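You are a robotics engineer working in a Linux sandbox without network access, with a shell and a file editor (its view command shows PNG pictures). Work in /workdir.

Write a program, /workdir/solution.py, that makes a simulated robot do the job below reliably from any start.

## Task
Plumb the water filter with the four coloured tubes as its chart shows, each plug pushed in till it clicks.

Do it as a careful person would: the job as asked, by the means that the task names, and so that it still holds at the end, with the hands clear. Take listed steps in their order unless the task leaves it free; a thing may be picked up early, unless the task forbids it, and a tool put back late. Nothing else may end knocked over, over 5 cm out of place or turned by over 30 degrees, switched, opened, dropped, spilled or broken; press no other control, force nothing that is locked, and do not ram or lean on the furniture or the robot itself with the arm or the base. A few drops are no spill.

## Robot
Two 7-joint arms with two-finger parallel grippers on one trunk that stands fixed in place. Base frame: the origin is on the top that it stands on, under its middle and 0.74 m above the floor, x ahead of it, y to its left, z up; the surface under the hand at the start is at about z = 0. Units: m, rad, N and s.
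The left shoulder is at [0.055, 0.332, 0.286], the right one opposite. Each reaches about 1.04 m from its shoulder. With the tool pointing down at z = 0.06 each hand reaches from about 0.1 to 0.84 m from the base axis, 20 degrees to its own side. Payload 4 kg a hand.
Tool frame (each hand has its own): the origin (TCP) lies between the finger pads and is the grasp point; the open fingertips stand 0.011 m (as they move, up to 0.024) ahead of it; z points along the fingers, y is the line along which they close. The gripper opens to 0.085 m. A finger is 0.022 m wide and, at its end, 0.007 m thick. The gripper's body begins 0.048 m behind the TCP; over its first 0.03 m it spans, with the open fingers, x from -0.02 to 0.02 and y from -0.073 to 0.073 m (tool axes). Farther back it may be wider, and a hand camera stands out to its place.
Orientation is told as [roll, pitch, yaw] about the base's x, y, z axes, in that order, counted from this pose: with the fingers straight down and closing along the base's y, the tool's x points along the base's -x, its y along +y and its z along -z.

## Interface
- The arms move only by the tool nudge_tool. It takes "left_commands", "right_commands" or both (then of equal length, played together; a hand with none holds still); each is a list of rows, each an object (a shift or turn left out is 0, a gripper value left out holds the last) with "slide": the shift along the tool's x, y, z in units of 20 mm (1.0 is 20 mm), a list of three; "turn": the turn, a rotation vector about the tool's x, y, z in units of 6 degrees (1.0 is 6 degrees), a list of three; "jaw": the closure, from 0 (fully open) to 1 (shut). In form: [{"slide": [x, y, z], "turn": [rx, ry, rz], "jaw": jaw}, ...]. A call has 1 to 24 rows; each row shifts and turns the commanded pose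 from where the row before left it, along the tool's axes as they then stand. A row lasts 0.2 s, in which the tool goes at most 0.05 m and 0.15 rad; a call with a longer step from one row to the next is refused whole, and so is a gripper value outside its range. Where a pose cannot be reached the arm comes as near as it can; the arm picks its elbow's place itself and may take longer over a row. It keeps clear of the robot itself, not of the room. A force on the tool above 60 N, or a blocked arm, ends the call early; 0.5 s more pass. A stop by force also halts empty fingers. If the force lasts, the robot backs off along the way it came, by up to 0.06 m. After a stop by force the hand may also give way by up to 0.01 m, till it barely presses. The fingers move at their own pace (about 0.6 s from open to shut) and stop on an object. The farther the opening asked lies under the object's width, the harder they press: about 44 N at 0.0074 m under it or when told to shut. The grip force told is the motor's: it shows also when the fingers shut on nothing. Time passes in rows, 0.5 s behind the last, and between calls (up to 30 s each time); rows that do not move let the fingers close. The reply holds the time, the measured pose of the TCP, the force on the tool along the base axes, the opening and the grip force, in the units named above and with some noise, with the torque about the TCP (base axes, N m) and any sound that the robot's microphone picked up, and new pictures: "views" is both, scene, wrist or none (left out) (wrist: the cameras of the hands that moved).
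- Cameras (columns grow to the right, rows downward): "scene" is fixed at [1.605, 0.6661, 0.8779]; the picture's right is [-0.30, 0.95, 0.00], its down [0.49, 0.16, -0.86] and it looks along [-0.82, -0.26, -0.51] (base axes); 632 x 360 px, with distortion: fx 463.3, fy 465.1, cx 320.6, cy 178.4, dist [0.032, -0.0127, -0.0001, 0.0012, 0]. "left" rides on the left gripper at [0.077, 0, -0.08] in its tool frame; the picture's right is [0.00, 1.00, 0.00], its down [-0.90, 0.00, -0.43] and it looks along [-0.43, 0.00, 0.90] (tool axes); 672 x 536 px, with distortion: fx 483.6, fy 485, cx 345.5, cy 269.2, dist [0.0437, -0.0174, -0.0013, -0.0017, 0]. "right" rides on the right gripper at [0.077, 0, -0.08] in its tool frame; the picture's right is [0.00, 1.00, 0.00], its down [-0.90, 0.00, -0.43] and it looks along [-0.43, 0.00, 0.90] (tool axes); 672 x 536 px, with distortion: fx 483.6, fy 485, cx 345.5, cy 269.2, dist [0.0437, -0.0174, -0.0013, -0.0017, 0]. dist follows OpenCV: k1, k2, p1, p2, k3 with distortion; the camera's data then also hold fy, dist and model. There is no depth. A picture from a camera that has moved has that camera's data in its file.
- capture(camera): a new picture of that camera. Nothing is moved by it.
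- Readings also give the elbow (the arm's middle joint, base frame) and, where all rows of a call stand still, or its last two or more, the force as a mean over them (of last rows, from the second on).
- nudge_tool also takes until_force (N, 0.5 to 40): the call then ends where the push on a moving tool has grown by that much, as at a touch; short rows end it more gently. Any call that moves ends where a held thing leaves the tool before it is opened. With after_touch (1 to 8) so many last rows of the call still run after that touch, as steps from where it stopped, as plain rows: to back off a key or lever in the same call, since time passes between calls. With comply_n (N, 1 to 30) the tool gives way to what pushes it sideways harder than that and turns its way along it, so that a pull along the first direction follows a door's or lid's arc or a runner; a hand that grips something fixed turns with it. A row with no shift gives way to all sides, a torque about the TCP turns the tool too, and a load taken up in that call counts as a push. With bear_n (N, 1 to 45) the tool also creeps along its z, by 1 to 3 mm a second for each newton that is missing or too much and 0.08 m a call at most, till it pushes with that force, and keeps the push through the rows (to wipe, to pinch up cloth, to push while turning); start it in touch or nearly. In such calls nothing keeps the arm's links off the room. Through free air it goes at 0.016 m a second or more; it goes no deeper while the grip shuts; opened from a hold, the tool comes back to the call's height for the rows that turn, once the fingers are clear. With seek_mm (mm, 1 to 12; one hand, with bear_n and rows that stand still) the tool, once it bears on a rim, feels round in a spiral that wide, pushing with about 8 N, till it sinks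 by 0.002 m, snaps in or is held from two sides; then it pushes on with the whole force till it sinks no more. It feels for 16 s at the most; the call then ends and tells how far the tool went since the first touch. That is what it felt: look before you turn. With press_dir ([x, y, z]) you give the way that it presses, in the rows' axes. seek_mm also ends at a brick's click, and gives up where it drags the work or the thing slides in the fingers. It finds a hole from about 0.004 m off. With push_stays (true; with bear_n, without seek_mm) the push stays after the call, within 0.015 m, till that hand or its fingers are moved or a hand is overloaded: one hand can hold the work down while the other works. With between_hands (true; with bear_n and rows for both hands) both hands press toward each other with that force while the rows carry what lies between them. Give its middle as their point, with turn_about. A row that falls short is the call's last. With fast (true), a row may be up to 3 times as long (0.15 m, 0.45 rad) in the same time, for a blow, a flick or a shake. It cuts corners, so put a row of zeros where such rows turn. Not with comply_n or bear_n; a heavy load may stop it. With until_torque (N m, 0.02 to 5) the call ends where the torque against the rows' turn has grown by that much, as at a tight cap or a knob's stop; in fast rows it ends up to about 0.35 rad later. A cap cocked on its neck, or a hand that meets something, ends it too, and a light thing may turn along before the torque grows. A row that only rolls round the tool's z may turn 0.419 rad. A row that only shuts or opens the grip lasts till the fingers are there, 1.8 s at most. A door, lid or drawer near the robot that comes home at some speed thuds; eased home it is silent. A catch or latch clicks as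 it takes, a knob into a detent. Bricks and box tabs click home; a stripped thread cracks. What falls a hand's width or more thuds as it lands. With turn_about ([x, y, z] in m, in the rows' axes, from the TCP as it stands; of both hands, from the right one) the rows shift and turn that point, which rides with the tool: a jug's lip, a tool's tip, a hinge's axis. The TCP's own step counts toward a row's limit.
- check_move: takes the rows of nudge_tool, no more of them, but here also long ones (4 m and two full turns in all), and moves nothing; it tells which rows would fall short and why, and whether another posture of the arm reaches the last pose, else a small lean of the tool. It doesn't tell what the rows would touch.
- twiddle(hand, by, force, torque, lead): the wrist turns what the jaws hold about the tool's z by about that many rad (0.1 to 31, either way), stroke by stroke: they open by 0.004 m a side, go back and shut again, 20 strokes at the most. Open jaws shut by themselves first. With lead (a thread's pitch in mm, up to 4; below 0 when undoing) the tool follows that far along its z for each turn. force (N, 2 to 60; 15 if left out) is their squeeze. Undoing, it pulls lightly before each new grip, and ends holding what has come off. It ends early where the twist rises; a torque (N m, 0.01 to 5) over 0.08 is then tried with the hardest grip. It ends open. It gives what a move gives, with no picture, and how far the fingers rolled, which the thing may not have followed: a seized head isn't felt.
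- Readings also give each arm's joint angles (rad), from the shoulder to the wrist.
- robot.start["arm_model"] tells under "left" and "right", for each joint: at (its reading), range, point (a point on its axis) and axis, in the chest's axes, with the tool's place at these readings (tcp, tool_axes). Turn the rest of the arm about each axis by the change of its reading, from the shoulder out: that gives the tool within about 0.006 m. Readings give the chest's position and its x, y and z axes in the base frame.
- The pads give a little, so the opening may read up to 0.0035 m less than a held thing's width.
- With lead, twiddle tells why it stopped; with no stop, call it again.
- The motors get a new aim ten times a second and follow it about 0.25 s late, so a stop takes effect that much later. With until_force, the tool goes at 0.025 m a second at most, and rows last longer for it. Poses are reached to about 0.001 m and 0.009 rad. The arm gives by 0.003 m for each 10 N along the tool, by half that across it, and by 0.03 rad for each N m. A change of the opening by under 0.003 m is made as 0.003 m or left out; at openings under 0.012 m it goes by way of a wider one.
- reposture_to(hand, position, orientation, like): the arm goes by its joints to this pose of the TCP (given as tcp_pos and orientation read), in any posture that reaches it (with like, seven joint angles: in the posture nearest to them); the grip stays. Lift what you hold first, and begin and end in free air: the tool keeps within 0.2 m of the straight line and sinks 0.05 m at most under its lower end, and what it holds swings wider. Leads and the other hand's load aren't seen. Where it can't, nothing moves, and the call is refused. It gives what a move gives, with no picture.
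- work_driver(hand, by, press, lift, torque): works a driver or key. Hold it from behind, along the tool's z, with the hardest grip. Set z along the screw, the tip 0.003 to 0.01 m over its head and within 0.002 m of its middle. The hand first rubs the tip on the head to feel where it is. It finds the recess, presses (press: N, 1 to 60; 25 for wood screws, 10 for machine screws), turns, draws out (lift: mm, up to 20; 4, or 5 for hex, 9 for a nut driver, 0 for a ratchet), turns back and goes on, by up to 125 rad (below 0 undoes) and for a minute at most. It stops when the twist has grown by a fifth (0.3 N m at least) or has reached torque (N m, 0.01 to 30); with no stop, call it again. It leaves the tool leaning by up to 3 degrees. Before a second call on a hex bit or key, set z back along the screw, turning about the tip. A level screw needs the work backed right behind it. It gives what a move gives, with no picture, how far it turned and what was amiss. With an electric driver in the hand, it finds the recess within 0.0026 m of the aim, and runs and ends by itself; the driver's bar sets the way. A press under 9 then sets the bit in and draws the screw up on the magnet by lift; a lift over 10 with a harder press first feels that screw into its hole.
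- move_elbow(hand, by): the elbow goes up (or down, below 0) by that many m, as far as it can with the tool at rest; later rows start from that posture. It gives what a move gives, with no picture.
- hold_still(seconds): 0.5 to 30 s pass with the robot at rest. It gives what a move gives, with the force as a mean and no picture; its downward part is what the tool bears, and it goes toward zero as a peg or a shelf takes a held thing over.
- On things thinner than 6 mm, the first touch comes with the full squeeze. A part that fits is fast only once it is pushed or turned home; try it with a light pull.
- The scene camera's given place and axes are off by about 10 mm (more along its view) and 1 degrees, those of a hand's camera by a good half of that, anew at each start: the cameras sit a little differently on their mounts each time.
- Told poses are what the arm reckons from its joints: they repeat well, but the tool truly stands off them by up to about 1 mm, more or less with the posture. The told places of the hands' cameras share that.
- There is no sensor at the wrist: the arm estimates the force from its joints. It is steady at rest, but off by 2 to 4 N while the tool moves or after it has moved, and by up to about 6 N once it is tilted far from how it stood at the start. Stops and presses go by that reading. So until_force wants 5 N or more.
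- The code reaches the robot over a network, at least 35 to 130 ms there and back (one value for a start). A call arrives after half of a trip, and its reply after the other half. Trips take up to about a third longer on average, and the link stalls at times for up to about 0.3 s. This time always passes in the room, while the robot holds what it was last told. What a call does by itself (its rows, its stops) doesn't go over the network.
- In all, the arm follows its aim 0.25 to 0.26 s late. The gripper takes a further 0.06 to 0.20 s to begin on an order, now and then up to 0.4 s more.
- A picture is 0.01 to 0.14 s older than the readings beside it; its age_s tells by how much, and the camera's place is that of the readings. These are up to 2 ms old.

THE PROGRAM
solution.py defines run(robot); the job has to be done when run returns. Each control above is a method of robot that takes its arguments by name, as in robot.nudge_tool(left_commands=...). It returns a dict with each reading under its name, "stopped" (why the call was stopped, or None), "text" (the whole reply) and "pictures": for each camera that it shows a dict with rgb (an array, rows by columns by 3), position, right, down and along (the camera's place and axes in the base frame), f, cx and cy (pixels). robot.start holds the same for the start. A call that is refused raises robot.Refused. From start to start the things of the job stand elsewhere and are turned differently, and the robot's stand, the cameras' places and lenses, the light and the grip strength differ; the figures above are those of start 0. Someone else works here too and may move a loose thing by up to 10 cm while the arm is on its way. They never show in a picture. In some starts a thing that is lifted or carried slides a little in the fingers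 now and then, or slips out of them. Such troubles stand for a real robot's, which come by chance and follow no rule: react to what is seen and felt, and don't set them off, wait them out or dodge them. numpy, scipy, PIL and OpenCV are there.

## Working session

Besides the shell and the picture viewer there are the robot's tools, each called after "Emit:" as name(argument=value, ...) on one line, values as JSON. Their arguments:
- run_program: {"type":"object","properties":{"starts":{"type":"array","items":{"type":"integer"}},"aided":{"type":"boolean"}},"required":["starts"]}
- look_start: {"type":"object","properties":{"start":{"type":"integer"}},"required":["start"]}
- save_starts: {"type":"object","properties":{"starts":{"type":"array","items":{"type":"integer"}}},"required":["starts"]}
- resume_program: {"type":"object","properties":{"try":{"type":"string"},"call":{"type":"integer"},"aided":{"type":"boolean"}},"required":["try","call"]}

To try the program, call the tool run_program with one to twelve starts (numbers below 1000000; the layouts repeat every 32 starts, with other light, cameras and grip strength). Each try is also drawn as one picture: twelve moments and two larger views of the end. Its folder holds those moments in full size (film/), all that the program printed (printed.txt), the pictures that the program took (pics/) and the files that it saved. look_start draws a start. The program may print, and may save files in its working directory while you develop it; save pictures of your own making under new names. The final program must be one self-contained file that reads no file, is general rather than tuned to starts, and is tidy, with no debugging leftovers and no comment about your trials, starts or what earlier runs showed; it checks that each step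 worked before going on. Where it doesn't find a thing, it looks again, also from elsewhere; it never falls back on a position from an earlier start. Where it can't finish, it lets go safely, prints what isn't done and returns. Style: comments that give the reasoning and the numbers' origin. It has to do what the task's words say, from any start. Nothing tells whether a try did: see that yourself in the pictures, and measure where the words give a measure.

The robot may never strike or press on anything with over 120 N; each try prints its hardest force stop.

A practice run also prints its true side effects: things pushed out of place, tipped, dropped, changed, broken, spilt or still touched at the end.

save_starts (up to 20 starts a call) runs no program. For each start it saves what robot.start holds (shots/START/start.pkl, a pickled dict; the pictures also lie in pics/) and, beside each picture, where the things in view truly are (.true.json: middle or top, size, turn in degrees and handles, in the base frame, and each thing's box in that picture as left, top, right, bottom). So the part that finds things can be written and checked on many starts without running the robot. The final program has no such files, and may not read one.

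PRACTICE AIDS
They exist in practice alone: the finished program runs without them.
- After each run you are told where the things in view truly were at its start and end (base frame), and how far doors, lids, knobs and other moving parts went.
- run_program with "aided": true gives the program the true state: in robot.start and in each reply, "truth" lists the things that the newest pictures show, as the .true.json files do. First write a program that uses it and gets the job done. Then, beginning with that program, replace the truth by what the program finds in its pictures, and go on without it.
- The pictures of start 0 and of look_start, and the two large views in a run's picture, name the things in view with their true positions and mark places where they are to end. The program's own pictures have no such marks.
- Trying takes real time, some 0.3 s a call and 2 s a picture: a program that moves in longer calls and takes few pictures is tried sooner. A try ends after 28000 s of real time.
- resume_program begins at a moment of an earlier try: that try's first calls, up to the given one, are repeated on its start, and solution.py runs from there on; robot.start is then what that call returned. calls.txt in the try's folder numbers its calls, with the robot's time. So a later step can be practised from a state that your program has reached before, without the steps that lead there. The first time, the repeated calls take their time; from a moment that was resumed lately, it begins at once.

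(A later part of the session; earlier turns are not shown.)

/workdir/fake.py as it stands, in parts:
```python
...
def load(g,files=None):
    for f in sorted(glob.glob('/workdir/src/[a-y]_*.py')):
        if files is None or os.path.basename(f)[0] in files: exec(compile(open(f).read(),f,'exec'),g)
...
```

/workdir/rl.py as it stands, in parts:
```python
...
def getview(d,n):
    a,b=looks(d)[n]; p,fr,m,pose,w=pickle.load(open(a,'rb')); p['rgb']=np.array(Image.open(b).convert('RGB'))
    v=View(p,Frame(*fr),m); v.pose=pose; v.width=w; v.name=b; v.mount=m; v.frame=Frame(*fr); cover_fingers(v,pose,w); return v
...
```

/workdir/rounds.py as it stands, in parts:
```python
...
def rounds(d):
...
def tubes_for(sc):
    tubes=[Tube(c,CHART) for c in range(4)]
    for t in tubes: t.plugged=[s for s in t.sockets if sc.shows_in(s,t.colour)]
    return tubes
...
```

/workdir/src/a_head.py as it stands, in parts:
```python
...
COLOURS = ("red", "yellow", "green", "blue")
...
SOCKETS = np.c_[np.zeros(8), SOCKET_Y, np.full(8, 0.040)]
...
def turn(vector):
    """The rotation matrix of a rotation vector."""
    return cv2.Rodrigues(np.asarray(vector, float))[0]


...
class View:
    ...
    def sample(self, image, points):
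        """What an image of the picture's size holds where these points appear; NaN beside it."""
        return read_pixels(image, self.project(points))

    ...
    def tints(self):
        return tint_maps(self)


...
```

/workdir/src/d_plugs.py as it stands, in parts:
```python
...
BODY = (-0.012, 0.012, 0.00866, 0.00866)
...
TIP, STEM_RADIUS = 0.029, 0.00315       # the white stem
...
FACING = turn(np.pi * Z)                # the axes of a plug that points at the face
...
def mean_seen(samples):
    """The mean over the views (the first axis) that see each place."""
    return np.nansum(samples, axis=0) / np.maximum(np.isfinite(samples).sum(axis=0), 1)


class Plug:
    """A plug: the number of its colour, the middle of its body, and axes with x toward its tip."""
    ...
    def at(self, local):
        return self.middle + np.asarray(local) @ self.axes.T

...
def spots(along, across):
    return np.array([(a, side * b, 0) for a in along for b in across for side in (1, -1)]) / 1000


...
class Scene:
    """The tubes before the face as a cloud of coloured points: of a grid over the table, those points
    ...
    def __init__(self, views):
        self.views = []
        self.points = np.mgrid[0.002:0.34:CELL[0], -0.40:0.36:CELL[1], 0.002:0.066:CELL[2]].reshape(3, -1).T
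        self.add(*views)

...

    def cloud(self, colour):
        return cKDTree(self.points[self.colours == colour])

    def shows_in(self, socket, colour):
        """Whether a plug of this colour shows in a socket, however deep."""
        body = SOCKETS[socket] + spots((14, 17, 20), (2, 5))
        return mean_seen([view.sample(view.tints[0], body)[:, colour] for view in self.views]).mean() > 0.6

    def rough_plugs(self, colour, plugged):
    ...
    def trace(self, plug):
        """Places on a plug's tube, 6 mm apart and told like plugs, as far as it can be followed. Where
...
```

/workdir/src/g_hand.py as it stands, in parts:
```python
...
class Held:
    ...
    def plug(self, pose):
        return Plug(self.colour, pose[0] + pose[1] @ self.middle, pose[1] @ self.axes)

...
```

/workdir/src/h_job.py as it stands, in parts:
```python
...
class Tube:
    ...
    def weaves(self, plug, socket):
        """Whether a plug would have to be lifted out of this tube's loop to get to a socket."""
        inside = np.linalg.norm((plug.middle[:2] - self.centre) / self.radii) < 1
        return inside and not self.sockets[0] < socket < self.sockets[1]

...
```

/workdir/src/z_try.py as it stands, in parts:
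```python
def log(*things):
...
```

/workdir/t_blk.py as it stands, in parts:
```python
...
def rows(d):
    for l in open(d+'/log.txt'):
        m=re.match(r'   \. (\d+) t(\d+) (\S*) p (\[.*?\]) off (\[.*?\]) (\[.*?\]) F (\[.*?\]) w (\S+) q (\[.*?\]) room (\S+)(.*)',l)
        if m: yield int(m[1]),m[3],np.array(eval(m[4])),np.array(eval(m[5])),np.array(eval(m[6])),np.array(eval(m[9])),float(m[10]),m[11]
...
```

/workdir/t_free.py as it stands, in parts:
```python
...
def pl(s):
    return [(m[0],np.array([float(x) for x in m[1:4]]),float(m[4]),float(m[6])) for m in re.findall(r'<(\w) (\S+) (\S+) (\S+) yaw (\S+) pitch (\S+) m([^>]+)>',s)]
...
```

```bash
cd /workdir && grep -B8 'does not reach' runs/022_start77/log.txt | cut -c1-230; cat > t_reg.py <<'E'
import pickle,numpy as np
D=pickle.load(open('free.pkl','rb')); seen=0; rows=[]
for d,p,h,sh,ang,plugged,a,table in D:
    if '020_start28' in d and np.linalg.norm(h[1]-p[1])<1:
        seen+=1
        if seen>5: continue
    yaw=np.radians(p[2]); along=-np.array([np.cos(yaw),np.sin(yaw)]); left=np.array([-along[1],along[0]])
    lever=(p[1]-h[1])[:2]; c,s=np.cos(np.radians(ang)),np.sin(np.radians(ang))
    rigid=sh[:2]+np.array([[c,-s],[s,c]])@lever-lever
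    got=(a[1]-p[1])[:2]
    rows.append((rigid@along,rigid@left,sh[:2]@left,ang,np.linalg.norm(lever),len(plugged),table,got@along,got@left,a[2]-p[2]))
R=np.array(rows,float)
from scipy.optimize import least_squares
def fit(A,y,s):
    r=least_squares(lambda c:A@c-y,np.zeros(A.shape[1]),loss='soft_l1',f_scale=s); return r.x.round(2),'mad %.1f'%np.median(np.abs(r.fun))
for name,m in (('all',R[:,0]<1e9),('loose',R[:,5]==0),('plugged',R[:,5]==1),('loose lifted',(R[:,5]==0)&(R[:,6]==0)),('loose table',(R[:,5]==0)&(R[:,6]==1)),('pl lifted',(R[:,5]==1)&(R[:,6]==0)),('pl table',(R[:,5]==1)&(R[:,6]==1))):
    r=R[m]; print(name,len(r),'yaw~lat,ang',fit(r[:,[1,3]],r[:,9],8),'yaw~gotlat',fit(r[:,[8]],r[:,9],8),'yaw~ang',fit(r[:,[3]],r[:,9],8),'lat',fit(r[:,[1]],r[:,8],10),'along',fit(r[:,[0]],r[:,7],10))
E
python t_reg.py
```

```text
   . 218 t337 rows1 p [140.3, 40.6, 93.6] off [0.1, 0.5, -0.4] [0.3, -0.2, 0.2] F [-0.1, -1.3, -0.3] w 0.0244 q [0.3, 1.0, 0.92, 1.26, -0.79, 1.24, 2.69] room 0.046 
   . 219 t341 rows14until_force p [139.6, 40.7, 33.6] off [-0.5, 0.6, 5.6] [0.0, 0.3, -0.2] F [-0.4, -2.3, 2.1] w 0.0244 q [0.29, 1.09, 0.87, 1.29, -0.83, 1.14, 2.72] room 0.043 STOP stopped in row 14 (left hand): the force on the
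down short 5.6 [-0.35, -2.33, 2.1]
   . 220 t342 rows1 p [139.4, 41.5, 35.1] off [-0.2, 0.8, 1.5] [0.2, 0.0, 0.1] F [-0.8, -2.4, 3.8] w 0.0145 q [0.29, 1.08, 0.87, 1.29, -0.83, 1.14, 2.72] room 0.044 
width 0.0145
   . 221 t343 rows1until_force p [139.6, 41.4, 34.9] off [-0.5, 1.3, 3.9] [0.3, -0.2, -0.0] F [-2.6, -2.9, 8.0] w 0.0139 q [0.28, 1.08, 0.87, 1.3, -0.84, 1.13, 2.73] room 0.043 
   . 222 t344 rows1until_force p [140.7, 41.3, 34.7] off [0.6, 1.2, 3.7] [0.1, 0.0, 0.1] F [-3.0, -2.8, 12.4] w 0.0139 q [0.28, 1.08, 0.87, 1.29, -0.84, 1.14, 2.72] room 0.043 
   . 223 t345 rows1until_force p [141.1, 41.0, 34.3] off [0.9, 0.9, 3.3] [0.5, -0.2, 0.1] F [-3.0, -2.5, 17.7] w 0.0139 q [0.29, 1.08, 0.87, 1.3, -0.84, 1.13, 2.72] room 0.044 
TROUBLE the arm does not reach its pose
all 101 yaw~lat,ang (array([0.12, 0.16]), 'mad 9.1') yaw~gotlat (array([0.3]), 'mad 5.9') yaw~ang (array([0.28]), 'mad 10.2') lat (array([0.81]), 'mad 14.8') along (array([0.85]), 'mad 7.7')
loose 65 yaw~lat,ang (array([0.15, 0.35]), 'mad 11.1') yaw~gotlat (array([0.29]), 'mad 6.4') yaw~ang (array([0.62]), 'mad 13.2') lat (array([0.93]), 'mad 6.1') along (array([0.92]), 'mad 5.6')
plugged 36 yaw~lat,ang (array([0.05, 0.12]), 'mad 8.2') yaw~gotlat (array([0.35]), 'mad 5.4') yaw~ang (array([0.19]), 'mad 8.3') lat (array([0.48]), 'mad 10.4') along (array([0.66]), 'mad 10.0')
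loose lifted 23 yaw~lat,ang (array([0.05, 0.83]), 'mad 10.6') yaw~gotlat (array([0.25]), 'mad 9.7') yaw~ang (array([0.95]), 'mad 9.5') lat (array([0.96]), 'mad 5.3') along (array([0.96]), 'mad 5.2')
loose table 42 yaw~lat,ang (array([0.2 , 0.22]), 'mad 8.3') yaw~gotlat (array([0.44]), 'mad 5.0') yaw~ang (array([0.33]), 'mad 10.3') lat (array([0.79]), 'mad 10.6') along (array([0.84]), 'mad 6.2')
pl lifted 15 yaw~lat,ang (array([-0.  ,  0.25]), 'mad 6.6') yaw~gotlat (array([0.3]), 'mad 6.5') yaw~ang (array([0.25]), 'mad 6.6') lat (array([0.6]), 'mad 14.2') along (array([0.78]), 'mad 5.8')
pl table 21 yaw~lat,ang (array([0.05, 0.05]), 'mad 6.1') yaw~gotlat (array([0.41]), 'mad 5.6') yaw~ang (array([0.09]), 'mad 8.4') lat (array([0.25]), 'mad 10.3') along (array([0.54]), 'mad 6.7')
```

```bash
cd /workdir && python - <<'E'
def sub(f,a,b,n=1):
    s=open('src/'+f).read(); assert s.count(a)>=1,(f,a); open('src/'+f,'w').write(s.replace(a,b,n))
# ---- scene
sub('d_plugs.py','''        self.views = []
        self.points''','''        self.views = []
        self.stems = np.empty((0, 3))     # they are white, so that they have to be added plug by plug
        self.points''')
sub('d_plugs.py','''    def cloud(self, colour):''','''    def add_stem(self, plug):
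        """Fills a plug's stem with points, which reach as high over it as the cloud does over a tube."""
        stem = np.mgrid[BODY[1]:TIP:0.002, -0.003:0.0031:0.002, -0.003:0.006:0.002].reshape(3, -1).T
        self.stems = np.vstack([self.stems, plug.at(stem)])

    def cloud(self, colour):''')
sub('d_plugs.py','''    def shows_in(self, socket, colour):
        """Whether a plug of this colour shows in a socket, however deep."""
        body = SOCKETS[socket] + spots((14, 17, 20), (2, 5))
        return mean_seen([view.sample(view.tints[0], body)[:, colour] for view in self.views]).mean() > 0.6
''','''    def shows_in(self, socket, colours):
        """Whether these colours cover the place of a plug in a socket, however deep that is in."""
        body = SOCKETS[socket] + spots((14, 17, 20), (2, 5))
        return mean_seen([view.sample(view.tints[0], body)[:, colours].max(axis=1) for view in self.views]).mean() > 0.6
''')
s=open('src/d_plugs.py').read()
s=s.rstrip('\n')+'''

    def under(self, plug, colour):
        """The numbers of the places on a plug's tube where the top of the cloud has another tube's colour."""
        columns = cKDTree(self.points[:, :2])
        numbers = []
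        for number, place in enumerate(self.trace(plug)):
            column = sorted(columns.query_ball_point(place.middle[:2], 0.003), key=lambda n: -self.points[n, 2])
            if np.sum(self.colours[column[:12]] == colour) > 8:
                numbers.append(number)
        return numbers

    def cuts(self, colour, places, goal):
        """How deep the straight ways from some places to a goal cut into the loop of a tube, seen from above."""
        sides = ConvexHull(self.cloud(colour).data[:, :2]).equations
        ways = goal + np.linspace(0, 1, 15)[:, None, None] * (places - goal)
        return -(ways[..., :2] @ sides[:, :2].T + sides[:, 2]).max(axis=-1).min(axis=0)


'''
open('src/d_plugs.py','w').write(s)
E
sed -i 's/sc.shows_in(s,t.colour)/sc.shows_in(s,[t.colour])/' rounds.py
cat > t_und.py <<'E'
from rounds import *
from t_free_pl import pl
res=[]
for d in sorted(sum([glob.glob('/workdir/runs/%s_start*'%t) for t in sys.argv[1:]],[])):
    R=open(d+'/log.txt').read().split('=== t ')[1:]; RR=rounds(d)
    for r,(t,ns,after) in zip(R,RR):
        nx=[l for l in r.split('\n') if l.startswith('next')]
        if not nx or r.split('\n')[0].count('int')+r.split('\n')[0].count(',')<1: continue
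        c,m,yaw,match=pl(nx[0])[0]; socket=int(nx[0].split()[-1]); plug=Plug('rygb'.index(c),m/1000,turn(np.radians(yaw)*Z)@FACING)
        try: sc=Scene([getview(d,n) for n in ns])
        except Exception as e: continue
        for U in tubes_for(sc):
            if U.done and U.colour!=plug.colour:
                cut=sc.cuts(U.colour,plug.middle[None],SOCKETS[socket]+0.05*X)[0]; un=sc.under(plug,U.colour)
                if (cut>-0.005 and un) or U.weaves(plug,socket): print(d.split('/')[-1],t,P(plug)[:30],socket,'loop',COLOURS[U.colour],'cut %.0f'%(1000*cut),un,'weaves'*int(U.weaves(plug,socket)),flush=True)
E
head -3 t_free.py > t_free_pl.py; (python t_und.py 020 021 > l0.txt 2>&1 &) ; time python t_und.py 022 > l1.txt 2>&1; sleep 20; cat l0.txt l1.txt
```

```text
020_start15 318.0 <g 188.0 179.1 4.3 yaw -88.7 p 5 loop blue cut 33 [0] 
020_start15 397.5 <y 134.7 148.3 9.4 yaw -32.0 p 1 loop green cut 70 [54, 55, 56, 57, 58, 59, 60] 
020_start15 489.8 <y 140.9 -60.1 8.5 yaw 38.7 pi 1 loop green cut 3 [0, 1, 2] weaves
020_start15 534.5 <y 142.8 -56.8 8.6 yaw 50.8 pi 1 loop green cut 3 [0, 1, 2, 3] weaves
020_start15 572.1 <y 96.4 -86.8 10.0 yaw 37.1 pi 1 loop green cut -2 [0, 1, 2, 3, 4, 5, 6, 7, 8, 9, 10, 11] 
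020_start15 614.8 <y 74.4 -149.4 8.3 yaw 39.3 pi 1 loop red cut 62 [13] 
020_start16 178.1 <b 114.7 -28.3 10.9 yaw 7.0 pi 7 loop green cut 60 [4, 5] weaves
020_start16 240.4 <r 68.0 8.1 5.2 yaw -20.1 pitc 0 loop green cut 66 [5, 6, 7, 8, 9, 49, 50, 51] weaves
020_start16 294.7 <r 65.9 84.6 9.6 yaw -52.9 pit 3 loop green cut 53 [0, 1, 4, 5, 6, 7, 37, 38, 39, 40] 
020_start16 446.3 <b 27.7 36.1 9.0 yaw -2.3 pitc 7 loop green cut 29 [9, 10] weaves
020_start16 800.9 <r 25.3 -19.0 8.2 yaw -28.4 pi 3 loop yellow cut 48 [21] 
020_start18 152.4 <r 47.3 9.0 8.2 yaw 8.9 pitch  0 loop green cut 46 [15, 16, 56, 57, 58, 59, 60, 61, 62, 63] weaves
020_start18 346.4 <y 136.4 -162.3 8.7 yaw -18.9  4 loop red cut 60 [] weaves
020_start18 382.1 <y 87.2 -130.9 7.5 yaw -11.7 p 4 loop red cut 73 [6, 7] weaves
020_start18 464.7 <b 89.8 -53.4 34.7 yaw 51.9 pi 7 loop red cut 20 [55, 56] weaves
020_start18 464.7 <b 89.8 -53.4 34.7 yaw 51.9 pi 7 loop yellow cut 81 [6, 50, 51] weaves
020_start18 464.7 <b 89.8 -53.4 34.7 yaw 51.9 pi 7 loop green cut 72 [14, 52, 53, 54, 58, 59, 60, 61] weaves
020_start18 579.5 <b 61.5 -29.8 8.6 yaw 40.1 pit 6 loop yellow cut 60 [] weaves
020_start18 579.5 <b 61.5 -29.8 8.6 yaw 40.1 pit 6 loop green cut 60 [] weaves
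020_start18 610.1 <b 61.8 -8.7 10.3 yaw 35.5 pit 6 loop yellow cut 60 [] weaves
020_start18 610.1 <b 61.8 -8.7 10.3 yaw 35.5 pit 6 loop green cut 60 [] weaves
020_start2 390.0 <b 30.8 -44.9 7.9 yaw -4.3 pit 7 loop red cut 25 [4, 5, 6, 38] weaves
020_start2 390.0 <b 30.8 -44.9 7.9 yaw -4.3 pit 7 loop yellow cut 32 [] weaves
020_start2 390.0 <b 30.8 -44.9 7.9 yaw -4.3 pit 7 loop green cut 36 [12, 13, 14] weaves
020_start2 441.5 <b 50.3 -51.1 35.3 yaw 58.3 pi 6 loop red cut 26 [] weaves
020_start2 441.5 <b 50.3 -51.1 35.3 yaw 58.3 pi 6 loop yellow cut 48 [] weaves
020_start2 441.5 <b 50.3 -51.1 35.3 yaw 58.3 pi 6 loop green cut 48 [] weaves
020_start25 166.0 <b 66.1 -27.0 6.4 yaw -13.7 pi 7 loop green cut 63 [8, 9, 64] weaves
020_start25 236.3 <b 68.2 10.7 10.3 yaw 39.8 pit 6 loop green cut 66 [] weaves
020_start25 382.1 <r 85.2 45.2 6.4 yaw 9.1 pitch 0 loop green cut 73 [3, 9, 10, 11, 52] weaves
020_start25 435.1 <r 84.6 46.5 7.8 yaw -41.2 pit 0 loop yellow cut 68 [5, 6, 10, 11, 12, 13, 14, 15] 
020_start25 435.1 <r 84.6 46.5 7.8 yaw -41.2 pit 0 loop green cut 75 [] weaves
020_start25 494.1 <r 110.0 -9.6 6.4 yaw -62.0 pi 3 loop green cut 69 [9, 10] 
020_start25 542.5 <r 82.1 -27.5 26.7 yaw -35.4 p 3 loop green cut 75 [10] 
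020_start28 152.1 <y 62.5 -159.6 6.7 yaw 33.1 pi 4 loop red cut 60 [] weaves
020_start28 245.6 <b 138.2 -61.1 8.1 yaw 29.4 pi 7 loop red cut 2 [] weaves
020_start28 245.6 <b 138.2 -61.1 8.1 yaw 29.4 pi 7 loop yellow cut 45 [2, 57, 58] weaves
020_start30 157.2 <b 38.3 -55.8 4.8 yaw -19.6 pi 7 loop red cut 33 [18, 19, 43, 44] weaves
020_start30 212.7 <b 121.0 -72.6 21.1 yaw 75.8 p 6 loop red cut 24 [] weaves
020_start30 264.1 <g 76.6 191.9 6.5 yaw 33.6 pit 2 loop blue cut 44 [1, 2, 3, 6, 7] weaves
020_start30 393.0 <y 141.1 -188.0 9.9 yaw 56.6 p 1 loop red cut 56 [0, 1, 2, 3] 
020_start30 429.6 <y 119.2 -159.9 8.4 yaw 56.7 p 1 loop red cut 59 [8, 9] 
020_start7 155.2 <b 66.7 -25.3 7.9 yaw 1.0 pitc 7 loop green cut 65 [12, 13] weaves
020_start7 210.0 <b 32.0 -35.8 8.1 yaw 35.9 pit 6 loop green cut 39 [19] weaves
020_start7 357.8 <r 133.9 95.2 15.9 yaw -67.6 p 0 loop green cut 57 [11, 12, 13] 
020_start7 410.4 <r 85.8 8.2 9.6 yaw -44.5 pitc 3 loop yellow cut 50 [16, 17] 
020_start7 449.1 <r 77.9 8.6 8.8 yaw -45.9 pitc 3 loop yellow cut 50 [17] 
020_start7 482.2 <r 80.3 -18.7 9.9 yaw -41.5 pi 3 loop yellow cut 51 [14] 
021_start64 316.1 <r 74.5 -80.5 5.7 yaw -33.1 pi 3 loop yellow cut 69 [6, 7] 
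021_start64 361.8 <g 124.9 164.0 5.1 yaw 6.0 pit 2 loop blue cut 29 [5, 6] weaves
021_start65 348.4 <r 123.1 15.3 8.8 yaw -46.4 pi 0 loop yellow cut 67 [1, 2] 
021_start65 366.6 <r 122.9 14.4 6.2 yaw -45.4 pi 0 loop yellow cut 66 [3, 4, 5] 
021_start65 478.2 <r 43.7 -102.6 7.2 yaw 10.9 pi 0 loop yellow cut 42 [] weaves
021_start67 336.4 <y 74.3 -103.0 7.1 yaw 32.4 pi 1 loop red cut 69 [6, 7] 
021_start67 377.0 <g 74.8 159.7 8.4 yaw -5.4 pit 2 loop blue cut 29 [9, 10, 49, 50, 51, 52, 53, 54, 55, 56, 57, 58, 59, 60, 61, 62] weaves
021_start68 309.3 <r 94.0 -39.1 7.3 yaw -48.1 pi 3 loop yellow cut 55 [9] 
021_start68 349.9 <g 57.5 176.1 5.6 yaw 0.9 pitc 2 loop blue cut 41 [17, 18] weaves
021_start68 438.6 <g 107.4 172.2 10.7 yaw -66.1  5 loop blue cut 46 [] weaves
021_start73 273.6 <g 110.5 172.8 9.2 yaw -6.2 pi 2 loop blue cut 39 [7, 8] weaves
021_start73 394.1 <r 111.3 -28.8 9.5 yaw -55.1 p 3 loop yellow cut 96 [8, 9] 
021_start73 437.3 <g 129.8 155.0 8.6 yaw 1.2 pit 2 loop blue cut 22 [3, 4] 
021_start76 394.1 <r 106.4 -35.1 6.9 yaw -53.2 p 3 loop yellow cut 92 [8, 9] 
021_start76 447.2 <g 100.3 172.4 6.6 yaw -5.7 pi 2 loop blue cut 37 [9] weaves
021_start92 392.3 <r 99.9 -32.5 7.8 yaw -50.7 pi 3 loop yellow cut 91 [9] 
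021_start92 527.3 <g 23.9 -78.9 10.4 yaw -45.0 p 5 loop red cut 26 [21, 22] weaves
021_start92 527.3 <g 23.9 -78.9 10.4 yaw -45.0 p 5 loop yellow cut 33 [9, 10] weaves
021_start92 559.4 <g 27.8 -63.3 8.8 yaw -47.8 pi 5 loop red cut 27 [22, 23] weaves
021_start92 559.4 <g 27.8 -63.3 8.8 yaw -47.8 pi 5 loop yellow cut 34 [10, 11] weaves
021_start92 591.5 <g 27.2 -62.1 8.2 yaw -50.0 pi 5 loop red cut 27 [21, 22, 23] weaves
021_start92 591.5 <g 27.2 -62.1 8.2 yaw -50.0 pi 5 loop yellow cut 33 [10, 11] weaves
022_start75 398.2 <g 51.7 155.0 1.7 yaw -12.0 pi 2 loop blue cut 25 [0, 1, 2, 3, 4, 5, 6, 7, 8, 9, 10, 11, 12] weaves
022_start75 637.7 <r 52.2 117.8 8.1 yaw -48.1 pi 3 loop green cut 49 [3, 4] 
022_start75 637.7 <r 52.2 117.8 8.1 yaw -48.1 pi 3 loop blue cut 17 [5, 6, 7, 8] 
022_start75 681.6 <r 92.0 80.9 23.9 yaw -34.6 pi 3 loop blue cut 12 [0] 
022_start77 446.8 <y 106.5 -29.7 11.1 yaw -50.5  1 loop red cut 68 [0, 1, 2, 3, 4, 57, 58, 59] 
022_start77 480.1 <y 94.9 -74.5 9.6 yaw 30.0 pit 1 loop red cut 70 [53, 54] 
022_start77 513.1 <g 56.9 158.1 5.1 yaw -14.3 pi 2 loop blue cut 25 [0, 1, 2, 3, 4, 5, 6, 7, 8, 9, 10, 11, 46, 47, 48, 49, 50, 51, 52, 53, 54, 58, 59, 60, 61] weaves
022_start77 643.5 <y 85.4 -133.3 11.3 yaw 21.2 p 4 loop red cut 77 [49] weaves
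022_start77 643.5 <y 85.4 -133.3 11.3 yaw 21.2 p 4 loop green cut 60 [39, 40, 41, 42, 43, 44, 45, 46, 47] 
022_start77 673.9 <y 104.2 -125.1 8.6 yaw 58.4 p 1 loop red cut 66 [6] 
022_start77 715.6 <y 50.1 -109.7 47.0 yaw -53.9  4 loop red cut 48 [35, 36] weaves
022_start78 338.0 <y 36.2 -90.3 14.8 yaw -56.7 p 4 loop red cut 37 [] weaves
022_start78 395.7 <g 102.4 171.0 6.5 yaw 1.2 pit 2 loop blue cut 37 [9, 10] weaves
022_start84 287.4 <r 87.6 -43.0 7.1 yaw -45.5 pi 3 loop yellow cut 86 [9] 
022_start84 330.1 <g 92.3 180.5 6.1 yaw 9.4 pitc 2 loop blue cut 46 [11, 12] weaves
022_start85 231.7 <y 125.4 176.3 31.0 yaw -83.9  4 loop blue cut 32 [] weaves
022_start85 411.9 <r 98.3 -31.8 7.9 yaw -49.9 pi 3 loop yellow cut 93 [9, 10] 
022_start85 458.0 <g 140.9 182.1 8.0 yaw 27.3 pi 2 loop blue cut 8 [2, 3, 51, 52, 53, 54] weaves
022_start87 205.9 <b 165.1 -102.9 12.4 yaw 104.2 6 loop red cut 19 [5, 6] weaves
022_start87 271.1 <y 87.0 -164.3 7.3 yaw -19.0 p 4 loop red cut 42 [] weaves
022_start87 407.2 <r 12.8 -25.2 41.9 yaw 3.1 pit 3 loop yellow cut 48 [9] 
022_start87 457.8 <g 145.0 101.6 10.8 yaw -149.4 2 loop red cut 45 [25, 26, 27] 
022_start87 457.8 <g 145.0 101.6 10.8 yaw -149.4 2 loop yellow cut 68 [16, 17, 18] 
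022_start87 457.8 <g 145.0 101.6 10.8 yaw -149.4 2 loop blue cut -4 [9, 10, 11] 
022_start87 501.8 <g 189.8 99.3 10.5 yaw -150.1  2 loop yellow cut 74 [23, 24] 
022_start87 533.5 <g 169.4 102.9 10.6 yaw -145.2 2 loop yellow cut 74 [20, 21, 22, 23] 
022_start87 585.4 <g 166.5 122.9 10.2 yaw -134.4 2 loop yellow cut 71 [22, 23, 24] 
022_start87 612.4 <g 166.2 122.6 9.4 yaw -133.1  2 loop yellow cut 73 [21, 22, 23, 24] 
022_start87 664.4 <g 118.4 124.1 14.9 yaw -102.2 2 loop red cut 48 [10, 11, 12] 
022_start87 664.4 <g 118.4 124.1 14.9 yaw -102.2 2 loop blue cut 21 [6, 7, 8, 9] 
022_start87 697.7 <g 118.1 127.1 13.1 yaw -101.3 2 loop blue cut 21 [8, 9, 10] 
022_start87 731.4 <g 185.2 96.0 7.1 yaw -147.1 p 2 loop red cut 48 [14] 
022_start87 731.4 <g 185.2 96.0 7.1 yaw -147.1 p 2 loop yellow cut 76 [20, 21, 22, 23, 24] 
022_start87 762.9 <g 192.6 84.2 7.5 yaw -146.9 p 2 loop red cut 48 [14] 
022_start87 762.9 <g 192.6 84.2 7.5 yaw -146.9 p 2 loop yellow cut 77 [22, 23, 24, 25] 
022_start87 793.2 <g 169.3 106.8 9.3 yaw -134.0  2 loop red cut 48 [30] 
022_start87 793.2 <g 169.3 106.8 9.3 yaw -134.0  2 loop yellow cut 73 [20, 21, 22, 23, 24] 
022_start87 868.6 <g 169.3 106.9 8.8 yaw -134.0  2 loop yellow cut 73 [20, 21, 22, 23, 24] 
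022_start87 899.0 <g 190.5 95.0 10.2 yaw -139.6  2 loop yellow cut 75 [23, 24, 25] 
022_start87 947.4 <g 184.0 107.2 7.4 yaw -133.4  2 loop yellow cut 77 [23, 24, 25] 
022_start87 1011.0 <g 184.0 101.5 10.3 yaw -131.5 2 loop yellow cut 74 [23, 24] 
022_start87 1100.3 <g 179.9 107.3 9.2 yaw -128.4  2 loop yellow cut 74 [23, 24] 
022_start87 1200.2 <g 120.1 120.1 12.1 yaw -107.3 2 loop red cut 48 [9] 
022_start87 1200.2 <g 120.1 120.1 12.1 yaw -107.3 2 loop blue cut 16 [8] 
022_start88 365.6 <r 138.4 -49.0 7.7 yaw -61.6 p 3 loop yellow cut 53 [3, 4] 
022_start88 411.9 <g 81.6 189.0 6.5 yaw 23.7 pit 2 loop blue cut 42 [6, 7, 8, 9, 10] weaves
022_start90 401.7 <r 114.8 -28.5 3.1 yaw -57.4 p 3 loop yellow cut 77 [8, 9] 
022_start90 449.1 <g 49.6 206.0 6.1 yaw 17.5 pit 2 loop blue cut 48 [0, 1, 2, 3, 4, 5, 6, 10, 11, 12] weaves
022_start90 494.7 <g 4.5 262.1 10.4 yaw -12.8 pi 2 loop blue cut 16 [22] 
022_start90 620.4 <g 79.3 -84.9 6.6 yaw -57.4 pi 5 loop red cut 46 [] weaves
022_start90 620.4 <g 79.3 -84.9 6.6 yaw -57.4 pi 5 loop yellow cut 73 [3, 4] weaves
022_start90 681.6 <g 63.5 -140.6 3.8 yaw 0.1 pit 5 loop red cut 62 [11, 12, 13] weaves
022_start90 681.6 <g 63.5 -140.6 3.8 yaw 0.1 pit 5 loop yellow cut 59 [0] weaves
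022_start90 736.3 <g 56.8 -144.3 3.5 yaw 0.1 pit 5 loop red cut 55 [] weaves
022_start90 736.3 <g 56.8 -144.3 3.5 yaw 0.1 pit 5 loop yellow cut 53 [0] 
022_start90 800.3 <g 67.3 -122.5 24.4 yaw 17.1 p 5 loop red cut 65 [] weaves
022_start90 800.3 <g 67.3 -122.5 24.4 yaw 17.1 p 5 loop yellow cut 62 [] weaves
022_start90 861.0 <g 78.3 -123.6 18.8 yaw 18.0 p 5 loop red cut 75 [11, 12] weaves
022_start90 861.0 <g 78.3 -123.6 18.8 yaw 18.0 p 5 loop yellow cut 68 [] weaves
022_start90 912.4 <g 180.2 -123.6 5.2 yaw 87.3 p 5 loop red cut 7 [] weaves
022_start91 308.6 <y 91.6 -109.3 8.1 yaw 29.4 pi 1 loop red cut 75 [5, 6] 
022_start91 397.8 <g 56.3 156.5 6.0 yaw -3.5 pit 2 loop blue cut 22 [0, 1, 2, 3, 11, 12, 13, 14, 47, 48, 49, 50, 53, 54] weaves
022_start93 419.6 <r 113.0 -28.1 6.6 yaw -55.6 p 3 loop yellow cut 52 [8, 9] 
022_start93 466.3 <g 98.5 166.1 5.1 yaw 7.6 pitc 2 loop blue cut 31 [10, 11] weaves
022_start93 567.4 <g 113.8 170.3 9.6 yaw -66.9 p 5 loop blue cut 45 [] weaves
022_start95 254.0 <y 87.7 -62.4 9.6 yaw 16.8 pit 1 loop red cut 67 [0] 
022_start95 291.0 <y 68.0 -106.3 9.5 yaw 23.9 pi 1 loop red cut 66 [8, 9] 
022_start95 381.5 <g 169.4 165.7 8.1 yaw 36.3 pi 2 loop blue cut 22 [0, 1, 62, 63] 
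real	5m2.305s
user	4m34.218s
sys	0m19.726s
```

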